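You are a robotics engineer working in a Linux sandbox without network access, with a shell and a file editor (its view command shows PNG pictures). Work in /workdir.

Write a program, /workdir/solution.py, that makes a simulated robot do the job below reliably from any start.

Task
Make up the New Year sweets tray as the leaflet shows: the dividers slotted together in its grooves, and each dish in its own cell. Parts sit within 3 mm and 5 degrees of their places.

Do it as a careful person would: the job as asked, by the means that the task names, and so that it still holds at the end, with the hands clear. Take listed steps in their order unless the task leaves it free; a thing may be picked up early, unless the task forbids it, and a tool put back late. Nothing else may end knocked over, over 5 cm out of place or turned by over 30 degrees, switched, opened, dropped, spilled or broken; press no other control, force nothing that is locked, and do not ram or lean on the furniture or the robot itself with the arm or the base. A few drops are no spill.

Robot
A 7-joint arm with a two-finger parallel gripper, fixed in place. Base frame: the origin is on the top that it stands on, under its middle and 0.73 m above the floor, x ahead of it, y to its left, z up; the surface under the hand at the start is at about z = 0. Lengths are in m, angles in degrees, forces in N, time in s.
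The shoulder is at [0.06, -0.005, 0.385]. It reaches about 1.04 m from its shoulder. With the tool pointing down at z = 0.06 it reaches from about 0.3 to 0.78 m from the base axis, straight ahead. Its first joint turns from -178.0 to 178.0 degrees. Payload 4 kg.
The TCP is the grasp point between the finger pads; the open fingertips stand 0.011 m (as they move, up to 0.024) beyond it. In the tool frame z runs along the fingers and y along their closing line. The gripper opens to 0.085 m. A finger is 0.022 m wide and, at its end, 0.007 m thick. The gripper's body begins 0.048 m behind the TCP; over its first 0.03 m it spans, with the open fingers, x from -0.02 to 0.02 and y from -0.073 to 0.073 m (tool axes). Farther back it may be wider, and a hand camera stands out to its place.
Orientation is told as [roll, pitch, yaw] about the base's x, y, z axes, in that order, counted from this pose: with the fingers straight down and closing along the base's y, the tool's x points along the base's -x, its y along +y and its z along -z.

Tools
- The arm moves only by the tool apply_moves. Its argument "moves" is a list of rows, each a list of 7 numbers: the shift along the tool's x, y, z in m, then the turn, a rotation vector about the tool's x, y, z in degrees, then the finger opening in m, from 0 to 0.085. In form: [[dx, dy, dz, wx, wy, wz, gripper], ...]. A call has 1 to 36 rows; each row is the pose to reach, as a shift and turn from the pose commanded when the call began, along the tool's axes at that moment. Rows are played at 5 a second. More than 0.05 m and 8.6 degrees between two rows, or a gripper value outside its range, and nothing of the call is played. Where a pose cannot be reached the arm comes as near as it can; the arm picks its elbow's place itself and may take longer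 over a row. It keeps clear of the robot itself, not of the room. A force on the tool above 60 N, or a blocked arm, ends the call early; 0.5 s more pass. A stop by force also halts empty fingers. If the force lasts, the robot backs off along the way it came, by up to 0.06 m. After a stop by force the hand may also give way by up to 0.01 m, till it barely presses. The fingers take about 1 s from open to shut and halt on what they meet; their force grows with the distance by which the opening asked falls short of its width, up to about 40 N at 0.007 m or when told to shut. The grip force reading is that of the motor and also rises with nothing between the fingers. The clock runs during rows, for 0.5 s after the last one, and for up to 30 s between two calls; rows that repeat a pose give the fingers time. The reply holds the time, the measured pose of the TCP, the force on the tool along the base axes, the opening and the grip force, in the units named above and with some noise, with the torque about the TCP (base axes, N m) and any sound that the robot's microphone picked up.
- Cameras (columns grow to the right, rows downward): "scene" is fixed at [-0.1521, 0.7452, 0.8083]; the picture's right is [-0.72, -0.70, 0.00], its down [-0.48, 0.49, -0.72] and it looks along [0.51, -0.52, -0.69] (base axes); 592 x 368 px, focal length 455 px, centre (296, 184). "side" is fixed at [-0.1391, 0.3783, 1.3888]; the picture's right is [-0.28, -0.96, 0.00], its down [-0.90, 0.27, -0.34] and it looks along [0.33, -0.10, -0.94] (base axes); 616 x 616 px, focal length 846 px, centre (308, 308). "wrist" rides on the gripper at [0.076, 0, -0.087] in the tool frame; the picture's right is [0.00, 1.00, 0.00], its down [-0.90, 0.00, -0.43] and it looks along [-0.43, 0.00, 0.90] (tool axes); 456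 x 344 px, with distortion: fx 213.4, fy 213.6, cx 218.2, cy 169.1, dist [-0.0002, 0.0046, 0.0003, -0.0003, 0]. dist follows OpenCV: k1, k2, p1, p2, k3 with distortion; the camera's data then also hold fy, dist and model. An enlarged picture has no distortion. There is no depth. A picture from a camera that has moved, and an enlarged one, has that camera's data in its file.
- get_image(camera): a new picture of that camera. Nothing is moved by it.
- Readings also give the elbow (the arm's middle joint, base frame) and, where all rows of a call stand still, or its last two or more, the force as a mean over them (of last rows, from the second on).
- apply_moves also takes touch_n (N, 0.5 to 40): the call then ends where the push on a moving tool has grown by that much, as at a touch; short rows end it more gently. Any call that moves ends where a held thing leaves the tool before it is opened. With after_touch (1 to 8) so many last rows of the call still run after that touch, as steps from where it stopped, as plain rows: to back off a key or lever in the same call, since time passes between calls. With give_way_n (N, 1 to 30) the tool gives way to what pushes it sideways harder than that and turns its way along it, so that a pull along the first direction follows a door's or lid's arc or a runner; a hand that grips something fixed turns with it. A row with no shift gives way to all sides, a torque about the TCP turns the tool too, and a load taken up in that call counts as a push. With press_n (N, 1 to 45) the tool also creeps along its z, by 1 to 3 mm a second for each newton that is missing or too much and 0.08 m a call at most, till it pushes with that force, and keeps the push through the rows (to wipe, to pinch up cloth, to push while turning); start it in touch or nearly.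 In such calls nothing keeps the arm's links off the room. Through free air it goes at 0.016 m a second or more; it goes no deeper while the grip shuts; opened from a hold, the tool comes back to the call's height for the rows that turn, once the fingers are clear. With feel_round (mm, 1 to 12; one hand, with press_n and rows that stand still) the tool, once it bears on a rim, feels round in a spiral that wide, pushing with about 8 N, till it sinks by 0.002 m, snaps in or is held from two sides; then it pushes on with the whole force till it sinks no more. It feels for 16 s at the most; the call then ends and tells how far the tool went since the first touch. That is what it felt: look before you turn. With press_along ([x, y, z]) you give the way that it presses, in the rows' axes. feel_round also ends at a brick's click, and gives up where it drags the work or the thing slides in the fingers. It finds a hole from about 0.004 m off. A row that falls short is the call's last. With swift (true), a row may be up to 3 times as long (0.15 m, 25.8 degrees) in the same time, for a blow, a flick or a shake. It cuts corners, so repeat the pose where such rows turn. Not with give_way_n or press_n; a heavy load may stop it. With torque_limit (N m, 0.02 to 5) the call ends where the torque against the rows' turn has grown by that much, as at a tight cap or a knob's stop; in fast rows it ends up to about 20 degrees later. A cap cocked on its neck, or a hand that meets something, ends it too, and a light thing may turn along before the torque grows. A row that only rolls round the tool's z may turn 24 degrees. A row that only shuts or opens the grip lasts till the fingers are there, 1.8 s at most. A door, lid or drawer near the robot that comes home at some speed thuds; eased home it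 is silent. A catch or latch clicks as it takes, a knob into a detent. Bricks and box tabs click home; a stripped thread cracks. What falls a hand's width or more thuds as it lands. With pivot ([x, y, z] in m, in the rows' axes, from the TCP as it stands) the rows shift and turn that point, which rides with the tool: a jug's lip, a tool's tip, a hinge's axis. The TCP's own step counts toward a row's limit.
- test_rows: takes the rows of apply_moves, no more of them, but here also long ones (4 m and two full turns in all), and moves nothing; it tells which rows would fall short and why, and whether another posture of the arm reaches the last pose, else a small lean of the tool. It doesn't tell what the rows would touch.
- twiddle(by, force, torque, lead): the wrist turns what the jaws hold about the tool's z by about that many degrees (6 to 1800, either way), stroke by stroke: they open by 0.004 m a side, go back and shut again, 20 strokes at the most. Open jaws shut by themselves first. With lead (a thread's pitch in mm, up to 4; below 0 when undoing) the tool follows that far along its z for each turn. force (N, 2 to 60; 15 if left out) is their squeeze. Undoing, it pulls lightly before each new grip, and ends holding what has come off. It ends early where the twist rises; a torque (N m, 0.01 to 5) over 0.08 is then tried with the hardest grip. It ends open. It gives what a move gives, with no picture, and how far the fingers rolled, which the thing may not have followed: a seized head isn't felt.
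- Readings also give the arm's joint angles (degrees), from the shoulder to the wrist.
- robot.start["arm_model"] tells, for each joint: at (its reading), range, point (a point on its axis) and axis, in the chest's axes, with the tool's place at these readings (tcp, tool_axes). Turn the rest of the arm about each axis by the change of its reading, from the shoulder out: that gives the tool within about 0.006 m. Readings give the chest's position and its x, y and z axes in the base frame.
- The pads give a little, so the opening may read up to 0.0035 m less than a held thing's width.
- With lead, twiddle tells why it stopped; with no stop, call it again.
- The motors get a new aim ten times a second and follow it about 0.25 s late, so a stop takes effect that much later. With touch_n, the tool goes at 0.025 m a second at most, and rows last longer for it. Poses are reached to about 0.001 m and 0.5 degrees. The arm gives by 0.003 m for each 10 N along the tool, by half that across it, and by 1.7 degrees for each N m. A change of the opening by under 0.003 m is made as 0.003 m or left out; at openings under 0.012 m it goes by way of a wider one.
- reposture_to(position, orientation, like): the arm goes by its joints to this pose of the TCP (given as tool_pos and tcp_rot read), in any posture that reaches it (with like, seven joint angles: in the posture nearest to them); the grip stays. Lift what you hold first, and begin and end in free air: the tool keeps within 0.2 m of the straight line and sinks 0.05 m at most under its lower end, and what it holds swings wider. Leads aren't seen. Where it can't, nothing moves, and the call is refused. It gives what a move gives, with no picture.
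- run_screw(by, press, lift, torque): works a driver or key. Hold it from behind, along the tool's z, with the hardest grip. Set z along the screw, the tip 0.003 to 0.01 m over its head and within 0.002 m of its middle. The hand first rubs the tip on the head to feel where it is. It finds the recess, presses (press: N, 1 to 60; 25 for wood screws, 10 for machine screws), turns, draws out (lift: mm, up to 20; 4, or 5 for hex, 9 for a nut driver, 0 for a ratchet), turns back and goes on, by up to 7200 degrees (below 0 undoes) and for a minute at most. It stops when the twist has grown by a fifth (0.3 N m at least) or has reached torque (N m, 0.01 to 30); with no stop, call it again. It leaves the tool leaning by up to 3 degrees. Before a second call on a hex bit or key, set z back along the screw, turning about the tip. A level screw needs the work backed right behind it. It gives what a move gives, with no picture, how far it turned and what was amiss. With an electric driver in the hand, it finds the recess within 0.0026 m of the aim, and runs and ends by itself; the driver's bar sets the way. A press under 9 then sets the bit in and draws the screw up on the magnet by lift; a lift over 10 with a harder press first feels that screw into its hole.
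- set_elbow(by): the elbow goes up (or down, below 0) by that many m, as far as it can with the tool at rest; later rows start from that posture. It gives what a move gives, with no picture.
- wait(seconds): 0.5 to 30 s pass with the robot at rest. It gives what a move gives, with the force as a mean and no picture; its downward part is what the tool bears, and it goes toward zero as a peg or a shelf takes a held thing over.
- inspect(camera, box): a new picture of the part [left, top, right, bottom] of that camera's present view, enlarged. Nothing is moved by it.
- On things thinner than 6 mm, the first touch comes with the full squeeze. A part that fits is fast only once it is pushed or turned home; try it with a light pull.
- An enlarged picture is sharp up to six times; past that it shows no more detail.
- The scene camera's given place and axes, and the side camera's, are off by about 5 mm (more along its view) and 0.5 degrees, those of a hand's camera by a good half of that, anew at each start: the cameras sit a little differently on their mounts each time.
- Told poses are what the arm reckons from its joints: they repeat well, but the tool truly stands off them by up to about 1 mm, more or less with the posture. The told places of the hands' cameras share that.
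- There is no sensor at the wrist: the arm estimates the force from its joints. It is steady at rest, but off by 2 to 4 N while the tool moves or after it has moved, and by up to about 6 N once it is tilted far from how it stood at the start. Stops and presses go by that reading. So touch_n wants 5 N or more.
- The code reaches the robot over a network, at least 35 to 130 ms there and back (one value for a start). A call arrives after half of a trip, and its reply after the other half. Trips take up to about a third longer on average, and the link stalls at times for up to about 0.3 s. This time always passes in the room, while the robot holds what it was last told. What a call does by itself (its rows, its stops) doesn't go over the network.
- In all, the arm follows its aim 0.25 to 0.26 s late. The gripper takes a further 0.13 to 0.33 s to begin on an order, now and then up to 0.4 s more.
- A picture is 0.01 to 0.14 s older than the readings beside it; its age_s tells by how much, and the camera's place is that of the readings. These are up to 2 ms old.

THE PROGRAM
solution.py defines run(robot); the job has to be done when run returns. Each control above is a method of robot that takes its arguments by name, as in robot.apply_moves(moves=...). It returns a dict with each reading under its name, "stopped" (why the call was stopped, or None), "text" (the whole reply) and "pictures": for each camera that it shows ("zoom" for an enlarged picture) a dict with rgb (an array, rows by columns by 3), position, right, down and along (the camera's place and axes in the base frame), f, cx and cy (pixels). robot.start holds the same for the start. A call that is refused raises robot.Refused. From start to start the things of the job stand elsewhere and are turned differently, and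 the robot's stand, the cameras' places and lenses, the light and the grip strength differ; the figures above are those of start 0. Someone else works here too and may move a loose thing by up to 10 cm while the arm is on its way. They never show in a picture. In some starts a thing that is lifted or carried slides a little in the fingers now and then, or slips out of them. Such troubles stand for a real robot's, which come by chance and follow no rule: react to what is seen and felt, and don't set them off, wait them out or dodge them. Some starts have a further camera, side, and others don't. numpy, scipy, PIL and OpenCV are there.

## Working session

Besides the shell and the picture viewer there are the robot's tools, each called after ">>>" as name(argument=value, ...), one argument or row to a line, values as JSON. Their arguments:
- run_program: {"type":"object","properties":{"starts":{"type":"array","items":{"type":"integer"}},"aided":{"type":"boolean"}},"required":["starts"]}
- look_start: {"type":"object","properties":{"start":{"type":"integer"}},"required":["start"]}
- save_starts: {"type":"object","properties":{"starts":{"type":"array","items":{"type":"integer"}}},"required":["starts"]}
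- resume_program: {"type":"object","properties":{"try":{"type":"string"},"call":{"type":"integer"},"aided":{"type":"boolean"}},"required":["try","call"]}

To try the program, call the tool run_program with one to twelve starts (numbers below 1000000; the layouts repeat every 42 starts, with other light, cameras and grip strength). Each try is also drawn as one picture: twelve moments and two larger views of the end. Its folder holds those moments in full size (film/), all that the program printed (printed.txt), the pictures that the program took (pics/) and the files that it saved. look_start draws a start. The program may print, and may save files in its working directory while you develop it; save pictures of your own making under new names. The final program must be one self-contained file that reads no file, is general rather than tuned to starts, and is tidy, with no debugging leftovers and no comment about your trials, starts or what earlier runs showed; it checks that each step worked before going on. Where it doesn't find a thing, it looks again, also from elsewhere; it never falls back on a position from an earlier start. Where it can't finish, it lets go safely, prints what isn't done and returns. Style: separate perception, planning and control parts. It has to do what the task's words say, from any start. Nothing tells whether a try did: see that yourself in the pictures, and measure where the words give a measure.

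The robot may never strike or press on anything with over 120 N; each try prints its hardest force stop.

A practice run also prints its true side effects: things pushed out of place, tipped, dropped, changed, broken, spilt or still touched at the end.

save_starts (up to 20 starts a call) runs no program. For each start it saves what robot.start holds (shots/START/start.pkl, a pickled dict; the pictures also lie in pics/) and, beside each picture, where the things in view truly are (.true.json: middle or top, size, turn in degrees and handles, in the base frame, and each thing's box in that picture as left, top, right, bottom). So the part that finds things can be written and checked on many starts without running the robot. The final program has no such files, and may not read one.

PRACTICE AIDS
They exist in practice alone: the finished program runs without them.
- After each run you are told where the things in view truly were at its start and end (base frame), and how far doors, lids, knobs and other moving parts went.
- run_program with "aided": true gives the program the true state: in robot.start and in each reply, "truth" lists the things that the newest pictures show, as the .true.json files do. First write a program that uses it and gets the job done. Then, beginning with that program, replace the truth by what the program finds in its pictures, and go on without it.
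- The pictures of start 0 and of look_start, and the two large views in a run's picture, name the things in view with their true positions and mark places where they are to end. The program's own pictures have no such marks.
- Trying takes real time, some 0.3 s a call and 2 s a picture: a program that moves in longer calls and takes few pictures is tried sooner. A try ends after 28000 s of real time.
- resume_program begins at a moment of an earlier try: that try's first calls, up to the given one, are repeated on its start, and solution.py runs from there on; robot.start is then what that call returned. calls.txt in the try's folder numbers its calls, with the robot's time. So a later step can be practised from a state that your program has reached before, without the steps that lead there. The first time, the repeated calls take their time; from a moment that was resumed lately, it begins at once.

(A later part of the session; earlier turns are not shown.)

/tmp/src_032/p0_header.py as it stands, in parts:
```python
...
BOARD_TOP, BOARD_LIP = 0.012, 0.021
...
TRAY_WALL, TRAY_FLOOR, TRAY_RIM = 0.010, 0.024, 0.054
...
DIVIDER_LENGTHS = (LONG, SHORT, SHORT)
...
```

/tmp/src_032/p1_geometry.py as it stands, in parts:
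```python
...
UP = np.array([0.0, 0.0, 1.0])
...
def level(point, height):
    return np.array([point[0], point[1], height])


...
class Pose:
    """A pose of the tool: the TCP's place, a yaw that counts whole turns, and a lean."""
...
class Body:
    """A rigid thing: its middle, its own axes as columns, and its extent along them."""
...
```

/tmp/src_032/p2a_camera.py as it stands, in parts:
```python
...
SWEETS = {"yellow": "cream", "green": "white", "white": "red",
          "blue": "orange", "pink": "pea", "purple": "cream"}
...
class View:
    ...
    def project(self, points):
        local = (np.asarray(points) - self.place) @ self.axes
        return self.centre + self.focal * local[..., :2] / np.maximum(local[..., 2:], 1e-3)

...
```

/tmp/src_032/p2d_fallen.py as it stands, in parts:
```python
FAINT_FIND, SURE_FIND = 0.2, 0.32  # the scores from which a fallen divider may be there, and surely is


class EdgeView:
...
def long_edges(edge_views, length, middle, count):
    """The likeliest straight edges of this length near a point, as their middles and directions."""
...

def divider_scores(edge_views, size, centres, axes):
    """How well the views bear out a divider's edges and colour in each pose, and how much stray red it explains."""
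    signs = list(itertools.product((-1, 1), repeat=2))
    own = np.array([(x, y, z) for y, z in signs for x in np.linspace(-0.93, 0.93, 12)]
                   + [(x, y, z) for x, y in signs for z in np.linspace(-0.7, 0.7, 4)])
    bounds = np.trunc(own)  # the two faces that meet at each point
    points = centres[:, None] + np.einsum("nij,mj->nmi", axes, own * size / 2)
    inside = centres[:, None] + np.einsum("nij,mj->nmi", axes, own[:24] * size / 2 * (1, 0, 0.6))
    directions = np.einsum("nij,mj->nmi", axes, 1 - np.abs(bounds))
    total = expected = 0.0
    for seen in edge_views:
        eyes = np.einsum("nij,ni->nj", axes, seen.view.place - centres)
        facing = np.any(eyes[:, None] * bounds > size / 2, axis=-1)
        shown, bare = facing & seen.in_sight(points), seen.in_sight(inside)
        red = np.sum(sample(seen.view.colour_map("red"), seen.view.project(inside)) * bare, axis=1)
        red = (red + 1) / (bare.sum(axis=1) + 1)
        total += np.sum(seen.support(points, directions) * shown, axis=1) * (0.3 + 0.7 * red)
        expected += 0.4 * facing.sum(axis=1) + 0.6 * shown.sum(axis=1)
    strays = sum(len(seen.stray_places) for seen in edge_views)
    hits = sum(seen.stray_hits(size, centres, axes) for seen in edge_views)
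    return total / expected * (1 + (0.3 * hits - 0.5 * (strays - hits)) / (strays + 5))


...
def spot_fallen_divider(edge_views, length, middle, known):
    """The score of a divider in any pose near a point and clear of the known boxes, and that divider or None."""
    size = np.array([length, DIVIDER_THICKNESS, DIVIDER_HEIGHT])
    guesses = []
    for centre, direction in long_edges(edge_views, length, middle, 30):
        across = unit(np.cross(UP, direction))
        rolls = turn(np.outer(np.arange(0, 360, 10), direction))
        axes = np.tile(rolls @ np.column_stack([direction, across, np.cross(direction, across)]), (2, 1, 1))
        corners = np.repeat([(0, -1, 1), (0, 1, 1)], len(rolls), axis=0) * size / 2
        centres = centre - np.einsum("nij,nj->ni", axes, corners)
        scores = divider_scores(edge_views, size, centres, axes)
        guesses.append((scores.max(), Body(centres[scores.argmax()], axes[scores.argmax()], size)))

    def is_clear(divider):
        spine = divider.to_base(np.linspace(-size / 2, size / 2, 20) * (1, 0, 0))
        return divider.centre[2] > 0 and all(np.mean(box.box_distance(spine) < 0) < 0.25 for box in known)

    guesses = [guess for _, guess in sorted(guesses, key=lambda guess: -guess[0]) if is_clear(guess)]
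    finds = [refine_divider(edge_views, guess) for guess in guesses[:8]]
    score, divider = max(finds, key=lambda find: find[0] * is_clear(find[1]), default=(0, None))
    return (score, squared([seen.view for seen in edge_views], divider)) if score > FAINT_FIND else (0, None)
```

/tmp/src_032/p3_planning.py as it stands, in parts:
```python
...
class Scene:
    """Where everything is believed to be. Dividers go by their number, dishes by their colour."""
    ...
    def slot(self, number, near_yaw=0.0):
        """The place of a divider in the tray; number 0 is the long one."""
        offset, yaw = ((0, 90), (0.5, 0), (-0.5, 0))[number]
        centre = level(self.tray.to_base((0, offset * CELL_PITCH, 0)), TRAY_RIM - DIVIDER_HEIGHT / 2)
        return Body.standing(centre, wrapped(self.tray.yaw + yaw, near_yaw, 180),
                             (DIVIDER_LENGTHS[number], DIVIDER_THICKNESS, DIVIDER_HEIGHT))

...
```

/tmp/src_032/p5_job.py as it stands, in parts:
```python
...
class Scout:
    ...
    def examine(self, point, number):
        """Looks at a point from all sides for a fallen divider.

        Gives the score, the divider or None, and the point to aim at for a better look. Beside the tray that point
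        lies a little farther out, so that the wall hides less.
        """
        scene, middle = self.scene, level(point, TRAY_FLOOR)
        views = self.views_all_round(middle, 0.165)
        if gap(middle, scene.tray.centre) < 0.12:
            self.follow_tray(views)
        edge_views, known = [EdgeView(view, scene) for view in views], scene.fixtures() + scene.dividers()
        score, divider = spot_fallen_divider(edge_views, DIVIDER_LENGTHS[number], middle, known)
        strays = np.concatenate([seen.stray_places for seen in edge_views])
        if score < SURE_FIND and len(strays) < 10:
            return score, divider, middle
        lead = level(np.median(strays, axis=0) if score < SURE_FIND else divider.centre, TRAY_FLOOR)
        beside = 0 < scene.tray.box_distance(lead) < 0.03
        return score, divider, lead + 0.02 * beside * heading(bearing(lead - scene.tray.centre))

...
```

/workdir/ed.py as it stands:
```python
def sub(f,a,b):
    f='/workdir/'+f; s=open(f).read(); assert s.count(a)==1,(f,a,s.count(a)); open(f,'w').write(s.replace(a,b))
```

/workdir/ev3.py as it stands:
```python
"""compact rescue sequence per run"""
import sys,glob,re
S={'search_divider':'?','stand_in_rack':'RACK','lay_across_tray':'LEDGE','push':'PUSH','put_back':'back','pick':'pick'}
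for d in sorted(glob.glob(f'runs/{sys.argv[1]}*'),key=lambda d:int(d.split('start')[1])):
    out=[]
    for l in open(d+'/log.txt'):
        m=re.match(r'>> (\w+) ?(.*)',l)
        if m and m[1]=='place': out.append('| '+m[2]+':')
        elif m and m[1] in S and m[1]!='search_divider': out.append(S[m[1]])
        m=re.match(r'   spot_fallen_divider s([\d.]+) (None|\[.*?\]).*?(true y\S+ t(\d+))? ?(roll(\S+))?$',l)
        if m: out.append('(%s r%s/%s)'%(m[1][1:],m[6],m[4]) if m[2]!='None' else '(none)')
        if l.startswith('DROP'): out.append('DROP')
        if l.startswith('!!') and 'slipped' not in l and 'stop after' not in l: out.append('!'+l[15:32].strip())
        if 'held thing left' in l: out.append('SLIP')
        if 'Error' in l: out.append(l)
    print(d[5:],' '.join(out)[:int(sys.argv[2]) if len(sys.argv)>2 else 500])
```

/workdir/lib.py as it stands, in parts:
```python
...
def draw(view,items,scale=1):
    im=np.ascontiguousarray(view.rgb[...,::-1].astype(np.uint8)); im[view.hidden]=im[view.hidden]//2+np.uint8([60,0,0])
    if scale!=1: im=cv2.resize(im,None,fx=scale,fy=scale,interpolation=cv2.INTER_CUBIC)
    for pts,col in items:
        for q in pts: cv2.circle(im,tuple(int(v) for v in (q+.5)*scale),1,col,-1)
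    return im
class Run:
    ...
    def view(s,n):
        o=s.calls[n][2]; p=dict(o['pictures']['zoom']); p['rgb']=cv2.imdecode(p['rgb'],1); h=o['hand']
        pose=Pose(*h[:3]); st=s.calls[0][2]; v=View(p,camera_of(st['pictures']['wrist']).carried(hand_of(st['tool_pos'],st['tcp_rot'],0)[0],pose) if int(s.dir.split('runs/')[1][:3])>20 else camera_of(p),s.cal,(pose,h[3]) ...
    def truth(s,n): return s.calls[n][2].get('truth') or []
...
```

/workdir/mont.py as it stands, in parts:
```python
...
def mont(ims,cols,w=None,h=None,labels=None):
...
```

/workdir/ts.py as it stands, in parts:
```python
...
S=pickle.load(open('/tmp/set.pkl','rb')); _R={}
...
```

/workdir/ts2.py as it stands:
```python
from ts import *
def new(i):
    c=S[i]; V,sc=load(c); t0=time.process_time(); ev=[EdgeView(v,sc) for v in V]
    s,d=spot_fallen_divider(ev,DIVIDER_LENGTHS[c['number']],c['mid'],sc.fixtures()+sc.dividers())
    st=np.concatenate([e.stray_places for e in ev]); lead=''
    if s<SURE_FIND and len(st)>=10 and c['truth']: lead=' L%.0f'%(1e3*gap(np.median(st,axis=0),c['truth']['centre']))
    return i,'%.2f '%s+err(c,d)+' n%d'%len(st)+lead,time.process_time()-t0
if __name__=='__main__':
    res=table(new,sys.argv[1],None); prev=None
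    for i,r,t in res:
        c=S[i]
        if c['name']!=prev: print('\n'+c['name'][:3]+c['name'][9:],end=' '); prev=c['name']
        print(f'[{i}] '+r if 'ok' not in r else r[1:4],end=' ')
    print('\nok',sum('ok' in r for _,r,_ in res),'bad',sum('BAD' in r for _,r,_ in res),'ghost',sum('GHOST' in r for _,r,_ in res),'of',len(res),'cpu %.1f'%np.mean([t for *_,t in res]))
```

>>> run_program(
  starts=[36,2,9,10,12,23,7,33],
  aided=true,
)

```text
start 36: the program ran to its end; ended at 324 s after 167 calls; force stops 0; side effects: none; picture: runs/032_start36/film.png
truly, at the start (base frame, m): long divider middle [0.44, 0.295, 0.031], turned -90.0 degrees; short divider middle [0.37, 0.075, 0.031], turned 0.0 degrees; short divider middle [0.37, 0.015, 0.031], turned 0.0 degrees; yellow sweets dish middle [0.43, 0.58, 0.034], turned -90.0 degrees; green sweets dish middle [0.315, -0.124, 0.034], turned -54.0 degrees; white sweets dish middle [0.34, 0.49, 0.034], turned -90.0 degrees; blue sweets dish middle [0.446, 0.686, 0.034], turned -13.0 degrees; pink sweets dish middle [0.43, 0.49, 0.034], turned -90.0 degrees; purple sweets dish middle [0.331, 0.606, 0.034], turned -145.0 degrees; sweets tray leaflet middle [0.59, 0.295, 0.133], turned -90.0 degrees
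truly, at the end (base frame, m): long divider middle [0.313, 0.295, 0.039], turned -90.0 degrees; short divider middle [0.313, 0.332, 0.039], turned 0.0 degrees; short divider middle [0.314, 0.257, 0.039], turned 0.0 degrees; yellow sweets dish middle [0.43, 0.58, 0.034], turned -90.0 degrees; green sweets dish middle [0.315, -0.124, 0.034], turned -54.0 degrees; white sweets dish middle [0.34, 0.49, 0.034], turned -90.0 degrees; blue sweets dish middle [0.446, 0.686, 0.034], turned -13.0 degrees; pink sweets dish middle [0.43, 0.49, 0.034], turned -90.0 degrees; purple sweets dish middle [0.331, 0.606, 0.034], turned -145.0 degrees; lacquer sweets tray middle [0.313, 0.295, 0.033], turned -90.0 degrees; sweets board middle [0.325, 0.295, 0.013], turned -90.0 degrees; sweets tray leaflet middle [0.59, 0.295, 0.133], turned -90.0 degrees
Stopped: stop after dividers. Not done: the yellow dish, the green dish, the white dish, the blue dish, the pink dish, the purple dish.

start 2: the program ran to its end; ended at 350 s after 180 calls; force stops 0; side effects: none; picture: runs/032_start2/film.png
truly, at the start (base frame, m): long divider middle [0.44, 0.295, 0.031], turned -90.0 degrees; short divider middle [0.37, 0.075, 0.031], turned 0.0 degrees; short divider middle [0.37, 0.015, 0.031], turned 0.0 degrees; yellow sweets dish middle [0.411, 0.78, 0.027], turned -1.0 degrees; green sweets dish middle [0.421, -0.075, 0.034], turned -156.0 degrees; white sweets dish middle [0.34, 0.49, 0.034], turned -90.0 degrees; blue sweets dish middle [0.321, 0.581, 0.034], turned -68.0 degrees; pink sweets dish middle [0.42, 0.482, 0.034], turned -155.0 degrees; purple sweets dish middle [0.311, 0.67, 0.034], turned 57.0 degrees; sweets tray leaflet middle [0.59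, 0.295, 0.133], turned -90.0 degrees; lacquer sweets tray middle [0.313, 0.295, 0.033], turned -90.0 degrees; sweets board middle [0.325, 0.295, 0.013], turned -90.0 degrees
truly, at the end (base frame, m): long divider middle [0.313, 0.295, 0.039], turned -90.0 degrees; short divider middle [0.313, 0.333, 0.039], turned 0.0 degrees; short divider middle [0.313, 0.257, 0.039], turned 0.0 degrees; yellow sweets dish middle [0.411, 0.78, 0.027], turned -1.0 degrees; green sweets dish middle [0.421, -0.075, 0.034], turned -156.0 degrees; white sweets dish middle [0.34, 0.49, 0.034], turned -90.0 degrees; blue sweets dish middle [0.321, 0.581, 0.034], turned -68.0 degrees; pink sweets dish middle [0.42, 0.482, 0.034], turned -155.0 degrees; purple sweets dish middle [0.311, 0.67, 0.034], turned 57.0 degrees; lacquer sweets tray middle [0.313, 0.295, 0.033], turned -90.0 degrees; sweets board middle [0.325, 0.295, 0.013], turned -90.0 degrees; sweets tray leaflet middle [0.59, 0.295, 0.133], turned -90.0 degrees
Stopped: stop after dividers. Not done: the yellow dish, the green dish, the white dish, the blue dish, the pink dish, the purple dish.

start 9: the program ran to its end; ended at 448 s after 232 calls; force stops 0; side effects: none; picture: runs/032_start9/film.png
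truly, at the start (base frame, m): long divider middle [0.44, 0.245, 0.031], turned -90.0 degrees; short divider middle [0.37, 0.025, 0.031], turned 0.0 degrees; short divider middle [0.37, -0.035, 0.031], turned 0.0 degrees; yellow sweets dish middle [0.45, 0.624, 0.034], turned -60.0 degrees; green sweets dish middle [0.413, -0.141, 0.034], turned -32.0 degrees; white sweets dish middle [0.306, 0.449, 0.034], turned -95.0 degrees; blue sweets dish middle [0.334, 0.674, 0.034], turned 180.0 degrees; pink sweets dish middle [0.418, 0.429, 0.034], turned -132.0 degrees; purple sweets dish middle [0.34, 0.53, 0.034], turned -90.0 degrees; sweets tray leaflet middle [0.59, 0.245, 0.133], turned -90.0 degrees; lacquer sweets tray middle [0.313, 0.245, 0.033], turned -90.0 degrees; sweets board middle [0.325, 0.245, 0.013], turned -90.0 degrees
truly, at the end (base frame, m): long divider middle [0.313, 0.245, 0.039], turned -90.0 degrees; short divider middle [0.314, 0.283, 0.039], turned 0.0 degrees; short divider middle [0.329, 0.119, 0.027], turned 0.0 degrees; yellow sweets dish middle [0.45, 0.624, 0.034], turned -60.0 degrees; green sweets dish middle [0.413, -0.141, 0.034], turned -32.0 degrees; white sweets dish middle [0.306, 0.449, 0.034], turned -95.0 degrees; blue sweets dish middle [0.334, 0.674, 0.034], turned 180.0 degrees; pink sweets dish middle [0.418, 0.429, 0.034], turned -132.0 degrees; purple sweets dish middle [0.34, 0.53, 0.034], turned -90.0 degrees; lacquer sweets tray middle [0.313, 0.245, 0.033], turned -90.0 degrees; sweets board middle [0.325, 0.245, 0.013], turned -90.0 degrees; sweets tray leaflet middle [0.59, 0.245, 0.133], turned -90.0 degrees
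Stopped: there is no room to take it. Not done: the right short divider, the yellow dish, the green dish, the white dish, the blue dish, the pink dish, the purple dish.

start 10: the program ran to its end; ended at 356 s after 179 calls; force stops 0; side effects: none; picture: runs/032_start10/film.png
truly, at the start (base frame, m): long divider middle [0.44, 0.245, 0.031], turned -90.0 degrees; short divider middle [0.37, 0.025, 0.031], turned 0.0 degrees; short divider middle [0.37, -0.035, 0.031], turned 0.0 degrees; yellow sweets dish middle [0.43, 0.53, 0.034], turned -90.0 degrees; green sweets dish middle [0.44, -0.157, 0.034], turned -174.0 degrees; white sweets dish middle [0.34, 0.44, 0.034], turned -90.0 degrees; blue sweets dish middle [0.361, 0.626, 0.034], turned -82.0 degrees; pink sweets dish middle [0.43, 0.44, 0.034], turned -90.0 degrees; purple sweets dish middle [0.34, 0.53, 0.034], turned -90.0 degrees; lacquer sweets tray middle [0.313, 0.245, 0.033], turned -90.0 degrees; sweets board middle [0.325, 0.245, 0.013], turned -90.0 degrees; sweets tray leaflet middle [0.59, 0.245, 0.133], turned -90.0 degrees
truly, at the end (base frame, m): long divider middle [0.313, 0.245, 0.039], turned -90.0 degrees; short divider middle [0.314, 0.283, 0.039], turned 180.0 degrees; short divider middle [0.313, 0.207, 0.039], turned 0.0 degrees; yellow sweets dish middle [0.43, 0.53, 0.034], turned -90.0 degrees; green sweets dish middle [0.44, -0.157, 0.034], turned -174.0 degrees; white sweets dish middle [0.34, 0.44, 0.034], turned -90.0 degrees; blue sweets dish middle [0.361, 0.626, 0.034], turned -82.0 degrees; pink sweets dish middle [0.43, 0.44, 0.034], turned -90.0 degrees; purple sweets dish middle [0.34, 0.53, 0.034], turned -90.0 degrees;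 lacquer sweets tray middle [0.313, 0.245, 0.033], turned -90.0 degrees; sweets board middle [0.325, 0.245, 0.013], turned -90.0 degrees; sweets tray leaflet middle [0.59, 0.245, 0.133], turned -90.0 degrees
truly, parts that move: herb spinner crank turns from 0 (shut) to 360 (open) degrees: -0 at the start, -0 to -0 on the way, -0 at the end
Stopped: stop after dividers. Not done: the yellow dish, the green dish, the white dish, the blue dish, the pink dish, the purple dish.

start 12: the program ran to its end; ended at 365 s after 182 calls; force stops 0; side effects: none; picture: runs/032_start12/film.png
truly, at the start (base frame, m): long divider middle [0.44, 0.295, 0.031], turned -90.0 degrees; short divider middle [0.37, 0.075, 0.031], turned 0.0 degrees; short divider middle [0.37, 0.015, 0.031], turned 0.0 degrees; yellow sweets dish middle [0.322, 0.672, 0.034], turned -112.0 degrees; green sweets dish middle [0.43, -0.06, 0.034], turned -76.0 degrees; white sweets dish middle [0.304, 0.477, 0.034], turned -167.0 degrees; blue sweets dish middle [0.431, 0.586, 0.034], turned -80.0 degrees; pink sweets dish middle [0.39, 0.489, 0.034], turned 156.0 degrees; purple sweets dish middle [0.441, 0.661, 0.034], turned -180.0 degrees; sweets tray leaflet middle [0.59, 0.295, 0.133], turned -90.0 degrees; lacquer sweets tray middle [0.313, 0.295, 0.033], turned -90.0 degrees; sweets board middle [0.325, 0.295, 0.013], turned -90.0 degrees
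truly, at the end (base frame, m): long divider middle [0.313, 0.295, 0.039], turned -90.0 degrees; short divider middle [0.314, 0.333, 0.039], turned 0.0 degrees; short divider middle [0.314, 0.257, 0.039], turned 0.0 degrees; yellow sweets dish middle [0.322, 0.672, 0.034], turned -112.0 degrees; green sweets dish middle [0.43, -0.06, 0.034], turned -76.0 degrees; white sweets dish middle [0.304, 0.477, 0.034], turned -167.0 degrees; blue sweets dish middle [0.431, 0.586, 0.034], turned -80.0 degrees; pink sweets dish middle [0.39, 0.489, 0.034], turned 156.0 degrees; purple sweets dish middle [0.441, 0.661, 0.034], turned -180.0 degrees; lacquer sweets tray middle [0.313, 0.295, 0.033], turned -90.0 degrees; sweets board middle [0.325, 0.295, 0.013], turned -90.0 degrees; sweets tray leaflet middle [0.59, 0.295, 0.133], turned -90.0 degrees
Stopped: stop after dividers. Not done: the yellow dish, the green dish, the white dish, the blue dish, the pink dish, the purple dish.

start 23: the program ran to its end; ended at 504 s after 248 calls; force stops 0; side effects: none; picture: runs/032_start23/film.png
truly, at the start (base frame, m): long divider middle [0.44, 0.145, 0.031], turned -90.0 degrees; short divider middle [0.37, -0.075, 0.031], turned 0.0 degrees; short divider middle [0.37, -0.135, 0.031], turned 0.0 degrees; yellow sweets dish middle [0.327, 0.529, 0.034], turned -65.0 degrees; green sweets dish middle [0.449, -0.267, 0.034], turned 87.0 degrees; white sweets dish middle [0.34, 0.34, 0.034], turned -90.0 degrees; blue sweets dish middle [0.447, 0.505, 0.034], turned 50.0 degrees; pink sweets dish middle [0.43, 0.34, 0.034], turned -90.0 degrees; purple sweets dish middle [0.34, 0.43, 0.034], turned -90.0 degrees; lacquer sweets tray middle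 [0.313, 0.145, 0.033], turned -90.0 degrees; sweets board middle [0.325, 0.145, 0.013], turned -90.0 degrees
truly, at the end (base frame, m): long divider middle [0.313, 0.145, 0.039], turned -90.0 degrees; short divider middle [0.313, 0.182, 0.039], turned 0.0 degrees; short divider middle [0.314, 0.02, 0.027], turned 0.0 degrees; yellow sweets dish middle [0.327, 0.529, 0.034], turned -65.0 degrees; green sweets dish middle [0.449, -0.267, 0.034], turned 87.0 degrees; white sweets dish middle [0.34, 0.34, 0.034], turned -90.0 degrees; blue sweets dish middle [0.447, 0.505, 0.034], turned 50.0 degrees; pink sweets dish middle [0.43, 0.34, 0.034], turned -90.0 degrees; purple sweets dish middle [0.34, 0.43, 0.034], turned -90.0 degrees; lacquer sweets tray middle [0.313, 0.145, 0.033], turned -90.0 degrees; sweets board middle [0.325, 0.145, 0.013], turned -90.0 degrees; sweets tray leaflet middle [0.59, 0.145, 0.133], turned -90.0 degrees
truly, parts that move: herb spinner crank turns from 0 (shut) to 360 (open) degrees: -0 at the start, -0 to -0 on the way, -0 at the end
Stopped: there is no room to take it. Not done: the right short divider, the yellow dish, the green dish, the white dish, the blue dish, the pink dish, the purple dish.

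start 7: the program ran to its end; ended at 337 s after 174 calls; force stops 0; side effects: none; picture: runs/032_start7/film.png
truly, at the start (base frame, m): long divider middle [0.44, 0.195, 0.031], turned -90.0 degrees; short divider middle [0.37, -0.025, 0.031], turned 0.0 degrees; short divider middle [0.37, -0.085, 0.031], turned 0.0 degrees; yellow sweets dish middle [0.422, 0.464, 0.034], turned -104.0 degrees; green sweets dish middle [0.437, -0.161, 0.034], turned -76.0 degrees; white sweets dish middle [0.326, 0.406, 0.034], turned 96.0 degrees; blue sweets dish middle [0.418, 0.617, 0.034], turned 2.0 degrees; pink sweets dish middle [0.43, 0.39, 0.034], turned -90.0 degrees; purple sweets dish middle [0.326, 0.594, 0.034], turned -115.0 degrees; lacquer sweets tray middle [0.313, 0.195, 0.033], turned -90.0 degrees; sweets board middle [0.325, 0.195, 0.013], turned -90.0 degrees
truly, at the end (base frame, m): long divider middle [0.313, 0.195, 0.039], turned -90.0 degrees; short divider middle [0.313, 0.232, 0.039], turned 0.0 degrees; short divider middle [0.313, 0.157, 0.039], turned 0.0 degrees; yellow sweets dish middle [0.422, 0.464, 0.034], turned -104.0 degrees; green sweets dish middle [0.437, -0.161, 0.034], turned -76.0 degrees; white sweets dish middle [0.326, 0.406, 0.034], turned 96.0 degrees; blue sweets dish middle [0.418, 0.617, 0.034], turned 2.0 degrees; pink sweets dish middle [0.43, 0.39, 0.034], turned -90.0 degrees; purple sweets dish middle [0.326, 0.594, 0.034], turned -115.0 degrees; lacquer sweets tray middle [0.313, 0.195, 0.033], turned -90.0 degrees; sweets board middle [0.325, 0.195, 0.013], turned -90.0 degrees; sweets tray leaflet middle [0.59, 0.195, 0.133], turned -90.0 degrees
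truly, parts that move: herb spinner crank turns from 0 (shut) to 360 (open) degrees: -0 at the start, -0 to -0 on the way, -0 at the end
Stopped: stop after dividers. Not done: the yellow dish, the green dish, the white dish, the blue dish, the pink dish, the purple dish.

start 33: the program ran to its end; ended at 362 s after 187 calls; force stops 0; side effects: none; picture: runs/032_start33/film.png
truly, at the start (base frame, m): long divider middle [0.44, 0.295, 0.031], turned -90.0 degrees; short divider middle [0.37, 0.075, 0.031], turned 0.0 degrees; short divider middle [0.37, 0.015, 0.031], turned 0.0 degrees; yellow sweets dish middle [0.328, 0.685, 0.034], turned -127.0 degrees; green sweets dish middle [0.442, -0.19, 0.027], turned 3.0 degrees; white sweets dish middle [0.314, 0.497, 0.034], turned -74.0 degrees; blue sweets dish middle [0.43, 0.607, 0.034], turned 114.0 degrees; pink sweets dish middle [0.43, 0.49, 0.034], turned -90.0 degrees; purple sweets dish middle [0.341, 0.604, 0.034], turned -179.0 degrees; sweets tray leaflet middle [0.59, 0.295, 0.133], turned -90.0 degrees; lacquer sweets tray middle [0.313, 0.295, 0.033], turned -90.0 degrees; sweets board middle [0.325, 0.295, 0.013], turned -90.0 degrees
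truly, at the end (base frame, m): long divider middle [0.313, 0.295, 0.039], turned -90.0 degrees; short divider middle [0.313, 0.258, 0.039], turned 0.0 degrees; short divider middle [0.313, 0.332, 0.039], turned 0.0 degrees; yellow sweets dish middle [0.328, 0.685, 0.034], turned -127.0 degrees; green sweets dish middle [0.442, -0.19, 0.027], turned 3.0 degrees; white sweets dish middle [0.314, 0.497, 0.034], turned -74.0 degrees; blue sweets dish middle [0.43, 0.607, 0.034], turned 114.0 degrees; pink sweets dish middle [0.43, 0.49, 0.034], turned -90.0 degrees; purple sweets dish middle [0.341, 0.604, 0.034], turned -179.0 degrees; lacquer sweets tray middle [0.313, 0.295, 0.033], turned -90.0 degrees; sweets board middle [0.325, 0.295, 0.013], turned -90.0 degrees; sweets tray leaflet middle [0.59, 0.295, 0.133], turned -90.0 degrees
Stopped: stop after dividers. Not done: the yellow dish, the green dish, the white dish, the blue dish, the pink dish, the purple dish.
```

```bash
cd /workdir && cp /tmp/final_030.py solution.py; python3 ev3.py 032 420; for s in 9 23; do echo == $s; awk '/^DROP/{f=1} f' runs/032_start$s/log.txt | grep -E '^(DROP|!!|>> (push|stand|lay|exam)|   spot_fallen|   fit locate|   fit fit_div)' | head -22 | cut -c1-150; done
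```

```text
032_start2 | 0: pick | 1: pick DROP (.43 r-0/0) (.46 r0/0) PUSH RACK pick | 2: pick
032_start7 | 0: pick | 1: pick DROP (.44 r0/0) (.48 r-0/0) RACK pick | 2: pick
032_start9 | 0: pick | 1: pick | 2: pick DROP (.41 r-0/0) (.30 r-0/0) (.28 r65/0) (.28 r-20/0) (none) (.22 r0/0) PUSH !e is no room to t (.37 r0/0) PUSH !e is no room to t (.43 r0/0) PUSH !e is no room to t (.43 r-0/0) PUSH !e is no room to t (.42 r0/0) PUSH !e is no room to t
032_start10 | 0: pick | 1: pick SLIP (.68 r90/90) (.74 r-90/90) LEDGE (.65 r90/90) RACK pick | 2: pick
032_start12 | 0: pick | 1: pick | 2: pick DROP (.79 r-90/90) (.79 r-90/90) LEDGE (.66 r-90/90) RACK pick
032_start23 | 0: pick | 1: pick | 2: pick DROP (none) (.26 r-65/0) (.42 r0/0) PUSH !e is no room to t (.42 r-16/0) (none) (.42 r0/0) RACK !fingers didn't ge (.42 r25/0) (none) (.43 r-0/0) PUSH !e is no room to t (.43 r-0/0) PUSH !e is no room to t (none) (.39 r-0/0) PUSH !e is no room to t
032_start33 | 0: pick | 1: pick | 2: pick DROP (.49 r0/0) (.43 r0/0) PUSH RACK pick
032_start36 | 0: pick | 1: pick | 2: pick DROP (.43 r-0/0) (.41 r-0/0) RACK pick
== 9
DROP 2 0
!! SETBACK it slipped out of the fingers
>> examine 2
   spot_fallen_divider s0.41 [327.6 118.8 26.8] y-179.93 t0.0@-180 err[-1.4 -0.2 -0.2] true y0 t0 roll-0
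>> examine 2
   spot_fallen_divider s0.30 [327.5 118.9 28.7] y-179.95 t0.6@0 err[-1.5 -0.1 1.7] true y0 t0 roll-0
>> examine 2
   spot_fallen_divider s0.28 [324.5 119.8 28.4] y0.39 t65.4@-90 err[-4.5 0.8 1.4] true y0 t0 roll65
>> examine 2
   spot_fallen_divider s0.28 [329.1 124.0 29.4] y-179.89 t20.1@-90 err[0.1 5.0 2.4] true y0 t0 roll-20
>> examine 2
   spot_fallen_divider s0.23 None
>> examine 2
   spot_fallen_divider s0.22 [306.5 238.3 107.4] y-99.46 t31.5@-99 err[-7.5 -44.7 68.4] true y0 t0 roll0
   fit fit_divider divider_contours share 0.96 d[-0.7 0.0 -2.0] [328.2 118.9 26.7] y-179.86 t0.1@-0 err[-0.8 -0.1 -0.3] true y0 t0
>> push 2
!! SETBACK there is no room to take it
>> examine 2
   spot_fallen_divider s0.37 [330.8 119.1 26.9] y-179.89 t0.0@-180 err[1.8 0.1 -0.1] true y0 t0 roll0
   fit fit_divider divider_contours share 0.97 d[2.3 0.0 -0.5] [328.5 119.0 26.6] y-179.86 t0.3@-180 err[-0.5 0.0 -0.4] true y0 t0
>> push 2
!! SETBACK there is no room to take it
== 23
DROP 2 0
!! SETBACK it slipped out of the fingers
>> examine 2
   spot_fallen_divider s0.00 None
>> examine 2
   spot_fallen_divider s0.26 [311.2 20.7 29.8] y179.80 t65.4@-90 err[-2.8 0.7 2.8] true y0 t0 roll-65
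>> examine 2
   spot_fallen_divider s0.42 [307.5 20.6 31.8] y2.20 t14.0@-178 err[-6.5 0.6 4.8] true y0 t0 roll0
   fit fit_divider divider_contours share 0.61 d[3.8 -0.3 -14.0] [314.6 20.6 32.3] y1.24 t5.9@-177 err[0.6 0.6 5.3] true y0 t0
>> push 2
!! SETBACK there is no room to take it
>> examine 2
   spot_fallen_divider s0.42 [309.6 19.4 39.2] y-0.22 t15.6@84 err[-4.4 -0.6 12.2] true y0 t0 roll-16
>> examine 2
   spot_fallen_divider s0.42 None
>> examine 2
   spot_fallen_divider s0.42 [311.5 18.7 17.5] y4.05 t24.4@-176 err[-2.5 -1.3 -9.5] true y0 t0 roll0
   fit fit_divider divider_contours share 0.54 d[-17.7 2.8 -16.8] [302.1 20.8 34.4] y1.50 t7.7@-173 err[-11.9 0.8 7.4] true y0 t0
>> stand_in_rack 2
!! SETBACK the fingers didn't get hold of it
>> examine 2
   spot_fallen_divider s0.42 [315.8 23.6 19.1] y0.03 t24.9@-90 err[1.8 3.6 -7.9] true y0 t0 roll25
```

```bash
cd /workdir && sed -n 8,40p lib.py; cat mont.py | head -20; awk '/^DROP/{f=1} f' runs/032_start23/log.txt | grep -E '^#[0-9]+ insp|examine' | head -16 | cut -c1-60 | tr '\n' ' '; grep -n "def hand_parts" -A22 src/p2a_camera.py
```

```text
    im=np.ascontiguousarray(view.rgb[...,::-1].astype(np.uint8)); im[view.hidden]=im[view.hidden]//2+np.uint8([60,0,0])
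    if scale!=1: im=cv2.resize(im,None,fx=scale,fy=scale,interpolation=cv2.INTER_CUBIC)
    for pts,col in items:
        for q in pts: cv2.circle(im,tuple(int(v) for v in (q+.5)*scale),1,col,-1)
    return im
class Run:
    def __init__(s,name):
        s.name=name; s.dir=(glob.glob(f'/workdir/runs/{name}')+sorted(glob.glob(f'/workdir/runs/{name}*')))[0]; d=pickle.load(open(s.dir+'/calls.pkl','rb')); s.calls=d['calls']; s.cal=Calibration(*d['cal']) if d['cal'] else Calibration()
        def un(x):
            if isinstance(x,tuple) and x and isinstance(x[0],str) and x[0]=='Body': return Body(*x[1:])
            if isinstance(x,dict): return {k:un(v) for k,v in x.items()}
            if isinstance(x,list): return [un(v) for v in x]
            return x
        s.fits=un(d['fits'])
    def view(s,n):
        o=s.calls[n][2]; p=dict(o['pictures']['zoom']); p['rgb']=cv2.imdecode(p['rgb'],1); h=o['hand']
        pose=Pose(*h[:3]); st=s.calls[0][2]; v=View(p,camera_of(st['pictures']['wrist']).carried(hand_of(st['tool_pos'],st['tcp_rot'],0)[0],pose) if int(s.dir.split('runs/')[1][:3])>20 else camera_of(p),s.cal,(pose,h[3])); v.call=n; return v
    def truth(s,n): return s.calls[n][2].get('truth') or []
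def overlay(v,body,contours,span=.001,scale=2):
    it=[]
    for c in contours(body,v):
        if len(c.points): it+=[(v.project(body.to_base(c.points)),(255,0,0)),(Outline(v,body,c,span).edges,(0,255,0))]
    return draw(v,it,scale)
def drops(pat='019'):
    for d in sorted(glob.glob(f'/workdir/runs/{pat}_*'),key=lambda d:(d.split('_')[0],int(d.split('start')[1]))):
        r=Run(d.split('/')[-1])
        for f in r.fits:
            if f[0]=='drop':
                _,number,mode,last,ns,tray,board,leaflet,berths,things=f
                if leaflet.size[2]<.015: leaflet=Body(leaflet.centre-.01*leaflet.up,leaflet.axes,LEAFLET_SIZE)
                sc=Scene(tray,board,leaflet,berths,things)
                T=[t for n in ns for t in r.truth(n) if 'divider' in t['name'] and abs(t['size'][0]-last.size[0])<.01]
                yield r,number,last,ns,sc,T
import cv2,numpy as np,sys
def mont(ims,cols,w=None,h=None,labels=None):
    w=w or max(i.shape[1] for i in ims); h=h or max(i.shape[0] for i in ims)
    rows=(len(ims)+cols-1)//cols
    M=np.zeros((rows*h,cols*w,3),np.uint8)
    for k,i in enumerate(ims):
        s=min(w/i.shape[1],h/i.shape[0])
        if abs(s-1)>1e-3: i=cv2.resize(i,None,fx=s,fy=s,interpolation=cv2.INTER_AREA if s<1 else cv2.INTER_CUBIC)
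        i=i[:h,:w].copy()
        if labels: cv2.putText(i,str(labels[k]),(4,16),0,0.55,(0,255,255),2)
        M[k//cols*h:k//cols*h+i.shape[0],k%cols*w:k%cols*w+i.shape[1]]=i
    return M
if __name__=='__main__':
    out,cols,w,h=sys.argv[1],*map(int,sys.argv[2:5])
    fs=sys.argv[5:]
    cv2.imwrite(out,mont([cv2.imread(f) for f in fs],cols,w,h,[f.replace('shots/','').replace('pics/','')[-24:-4] for f in fs]))
>> examine 2 #109 insp   #111 insp   #113 insp   #115 insp   >> examine 2 #117 insp   #119 insp   #121 insp   #123 insp   >> examine 2 #125 insp   #127 insp   #129 insp   #131 insp   #133 insp   
```

```bash
cd /workdir && python3 - <<'EOF'
from lib import *
r=Run('032_start23'); ims=[]
for n in (125,127,129,131):
    v=r.view(n); p=v.project(np.array([[.314,.02,.027]]))[0].astype(int)
    im=draw(v,[],1); im=cv2.copyMakeBorder(im,150,150,150,150,cv2.BORDER_CONSTANT); ims.append(cv2.resize(im[p[1]+150-110:p[1]+150+110,p[0]+150-110:p[0]+150+110],None,fx=1.8,fy=1.8,interpolation=cv2.INTER_CUBIC)); print(v.rgb.shape,v.place)
cv2.imwrite('/tmp/w23.png',mont(ims,2))
EOF
grep -n "def hand_parts" -A20 src/p*.py | cut -d- -f3- | cut -c1-140; sed -n 125,204p src/p1_geometry.py | grep -n "def "
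```

```text
(347, 456, 3) [ 0.3  -0.07  0.28]
(347, 456, 3) [ 0.4  -0.06  0.28]
(347, 456, 3) [0.4  0.05 0.28]
(347, 456, 3) [0.29 0.06 0.28]
src/p1_geometry.py:189:def hand_parts(opening):
    """The gripper as tapered blocks in the tool frame, each an array of 2 x 2 x 2 corners."""
    half, tip = opening / 2, fingertip(opening)

    def block(half_width, front, back):
        return np.array([[[(x, y, z) for x in (-half_width, half_width)] for y in (inner, outer)]
                         for inner, outer, z in (front, back)])

    finger = [block(0.011, (half, half + 0.007, tip), (half, half + 0.007, tip - 0.038)),
              block(0.008, (half, half + 0.0135, tip - 0.005), (half, half + 0.0145, tip - 0.040)),
              block(0.0195, (half, half + 0.016, tip - 0.037), (0.004, 0.024, -0.075)),
              block(0.014, (half + 0.01, half + 0.034, tip - 0.043), (0.02, 0.073, -0.075))]
    palm = block(0.018, (-0.02, 0.02, -0.052), (-0.045, 0.045, -0.078))
    return finger + [part * [1, -1, 1] for part in finger] + [palm]


2:    def standing(cls, centre, yaw, size):
6:    def yaw(self):
10:    def up(self):
14:    def tilt(self):
18:    def roll(self):
22:    def to_base(self, points):
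25:    def to_own(self, points):
28:    def corners(self, margin=0.0):
31:    def moved(self, shift, rotation=np.eye(3)):
35:    def rolled(self, angle, height=0.0):
40:    def carried(self, start, end):
44:    def box_distance(self, points):
48:    def cylinder_distance(self, points):
54:def dish_at(centre, up=UP):
60:def circle(radius, height, count=48):
65:def hand_parts(opening):
69:    def block(half_width, front, back):
```

View /tmp/w23.png

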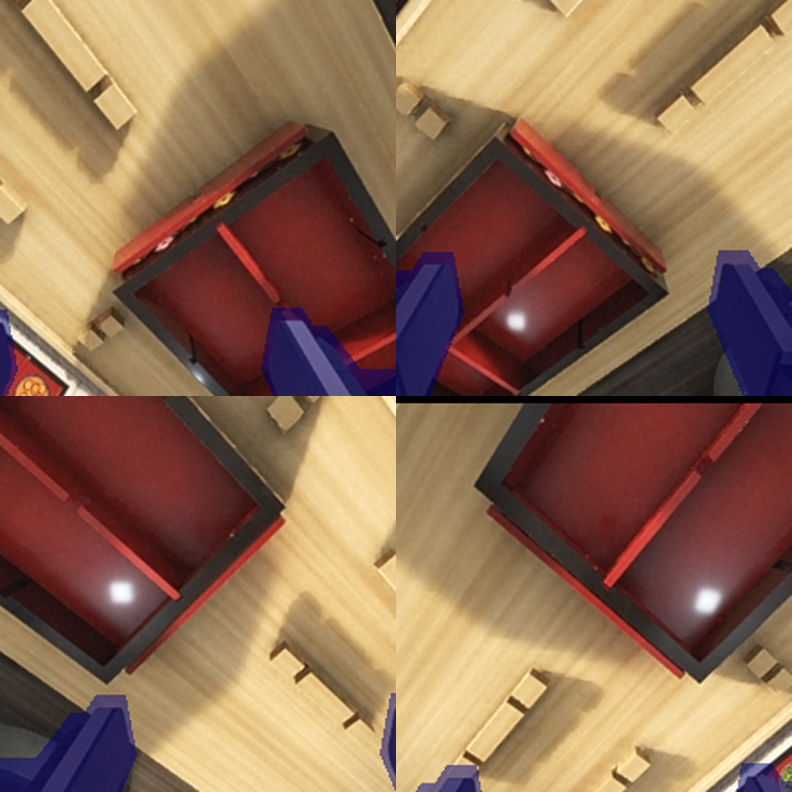

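```bash
cd /workdir && cat > mk32.py <<'EOF'
from ts import *
S[:]=[c for c in S if c['name'][:3]!='032']
for s in (2,7,9,10,12,23,33):
    name=f'032_start{s}'; r=Run(name); base=next(c for c in S if c['name']==f'031_start{s}')
    L=open(r.dir+'/log.txt').read().split('\n'); seen=0
    for k,l in enumerate(L):
        if not l.startswith('>> examine') or seen>=8: continue
        number=int(l.split()[2]); ns=[int(x.split()[0][1:]) for x in L[k:k+40] if re.match(r'#\d+ insp',x)][:4]; seen+=1
        sc=Scene(Body(*base['tray'])); things={n:b for n,b in base['things'].items() if n in SWEETS}
        for n in range(3):
            if n<number: b=sc.slot(n); things[n]=(b.centre,b.axes,b.size)
            elif n>number: things[n]=base['berths'][n]
        T=[t for n in ns for t in r.truth(n) if 'divider' in t['name'] and abs(t['size'][0]-DIVIDER_LENGTHS[number])<.01
           and all(np.linalg.norm(np.array(t['centre'])-things[n][0])>.01 for n in things if n not in SWEETS)]
        poses=[Pose(*r.calls[n][2]['hand'][:3]) for n in ns]
        S.append(dict(base,name=name,ns=ns,number=number,things=things,truth=T[0] if T else None,mid=level(np.mean([p.place+.165*p.axes[:,2] for p in poses],axis=0),TRAY_FLOOR)))
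pickle.dump(S,open('/tmp/set.pkl','wb')); print(len(S))
EOF
export OMP_NUM_THREADS=1 OPENBLAS_NUM_THREADS=1; python3 mk32.py && python3 ts2.py 032 && python3 - <<'EOF'
from ed import sub
f='src/p2d_fallen.py'
sub(f,'''def divider_scores(''','''def stray_line(edge_views):
    """Straight edges on the board, side by side, along the stray red, as long_edges gives them."""
    places = np.concatenate([seen.stray_places for seen in edge_views])
    if len(places) < FEWEST_STRAYS:
        return []
    middle = level(np.median(places, axis=0), BOARD_TOP)
    direction = np.linalg.svd(places - places.mean(axis=0), full_matrices=False)[2][0]
    return [(middle + shift * np.cross(UP, direction), direction) for shift in np.arange(-0.015, 0.016, 0.003)]


def divider_scores(''')
sub(f,'''surely is
''','''surely is
FEWEST_STRAYS = 10  # samples of stray red that are worth following
''')
sub(f,"in long_edges(edge_views, length, middle, 30):","in long_edges(edge_views, length, middle, 30) + stray_line(edge_views):")
sub('src/p5_job.py',"len(strays) < 10:","len(strays) < FEWEST_STRAYS:")
EOF
python3 ts2.py '03[012]|026_start10'
```

```text
172

0322 .43 .46 
0327 .44 .48 
0329 .43 .30 [150] 0.25 BAD a-18 x5.5 t110/0 n23 L40 [151] 0.28 BAD a-0 x5.5 t20/0 n59 L25 [152] 0.00 NONE n9 [153] 0.24 GHOST a-138 x41.3 t32/0 n0 .37 .43 
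03210 .68 .74 .64 
03212 .79 .79 .66 
03223 .43 [163] 0.26 BAD a3 x2.6 t65/0 n36 L29 [164] 0.42 BAD a-4 x4.7 t15/0 n69 [165] 0.29 BAD a-3 x12.1 t16/0 n9 [166] 0.00 NONE n32 L24 [167] 0.42 BAD a-1 x9.8 t2/0 n73 [168] 0.00 NONE n25 L6 [169] 0.27 BAD a3 x3.3 t65/0 n36 L27 
03233 .49 .42 
ok 17 bad 7 ghost 1 of 28 cpu 2.5

02610 [53] 0.00 NONE n141 L14 [54] 0.31 BAD a-0 x6.5 t0/22 n53 L34 [55] 0.00 NONE n17 L99 [56] 0.00 NONE n23 L91 [57] 0.25 BAD a1 x5.6 t0/22 n170 L13 [58] 0.33 BAD a1 x5.5 t1/22 n64 [59] 0.29 BAD a2 x5.8 t0/22 n129 L19 [60] 0.23 GHOST a8 x27.1 t141/22 n0 [61] 0.29 BAD a0 x5.9 t0/22 n54 L33 [62] 0.00 NONE n18 L98 [63] 0.00 NONE n25 L87 [64] 0.25 BAD a1 x5.2 t0/22 n169 L20 [65] 0.33 BAD a1 x5.5 t1/22 n72 [66] 0.00 NONE n19 L100 
0310 .68 .79 [101] 0.24 BAD a-20 x19.3 t65/90 n428 L45 
0311 .85 .88 .67 
03110 .36 .46 .43 
03112 .50 .42 [110] 0.54 BAD a-1 x8.2 t148/0 n177 
0312 [111] 0.42 BAD a-1 x5.7 t22/0 n188 .44 [113] 0.55 BAD a-1 x13.8 t36/0 n138 
03123 [114] 0.00 NONE n59 L9 [115] 0.46 BAD a2 x9.8 t0/17 n93 [116] 0.00 NONE n10 L66 
0313 .68 .76 .48 
03133 .45 .46 [122] 0.59 BAD a-7 x9.5 t32/1 n168 
03143 .75 .83 .69 
0316 .76 .79 .54 
0317 .49 .44 .51 
0319 .43 .34 [134] 0.00 NONE n18 L67 
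030120 .32 .37 [137] 0.21 BAD a-28 x4.6 t56/0 n5 [138] 0.00 NONE n35 L61 [139] 0.21 GHOST a-152 x45.9 t60/0 n7 [140] 0.00 NONE n26 L62 [141] 0.30 GHOST a140 x47.3 t121/0 n0 [142] 0.22 GHOST a117 x126.7 t119/0 n27 L62 .36 
0322 .43 .46 
0327 .44 .48 
0329 .44 .30 [150] 0.25 BAD a-18 x5.5 t110/0 n23 L40 [151] 0.28 BAD a-0 x5.5 t20/0 n59 L25 [152] 0.00 NONE n9 [153] 0.24 GHOST a-138 x41.3 t32/0 n0 .44 .43 
03210 .68 .74 .64 
03212 .79 .79 .66 
03223 .43 [163] 0.31 BAD a-6 x4.4 t16/0 n36 L29 [164] 0.42 BAD a-4 x4.7 t15/0 n69 [165] 0.29 BAD a-3 x12.1 t16/0 n9 [166] 0.25 BAD a3 x7.2 t105/0 n32 L24 [167] 0.42 BAD a-1 x9.8 t2/0 n73 .36 [169] 0.27 BAD a3 x3.3 t65/0 n36 L27 
03233 .50 .42 
ok 48 bad 22 ghost 5 of 87 cpu 2.8
```

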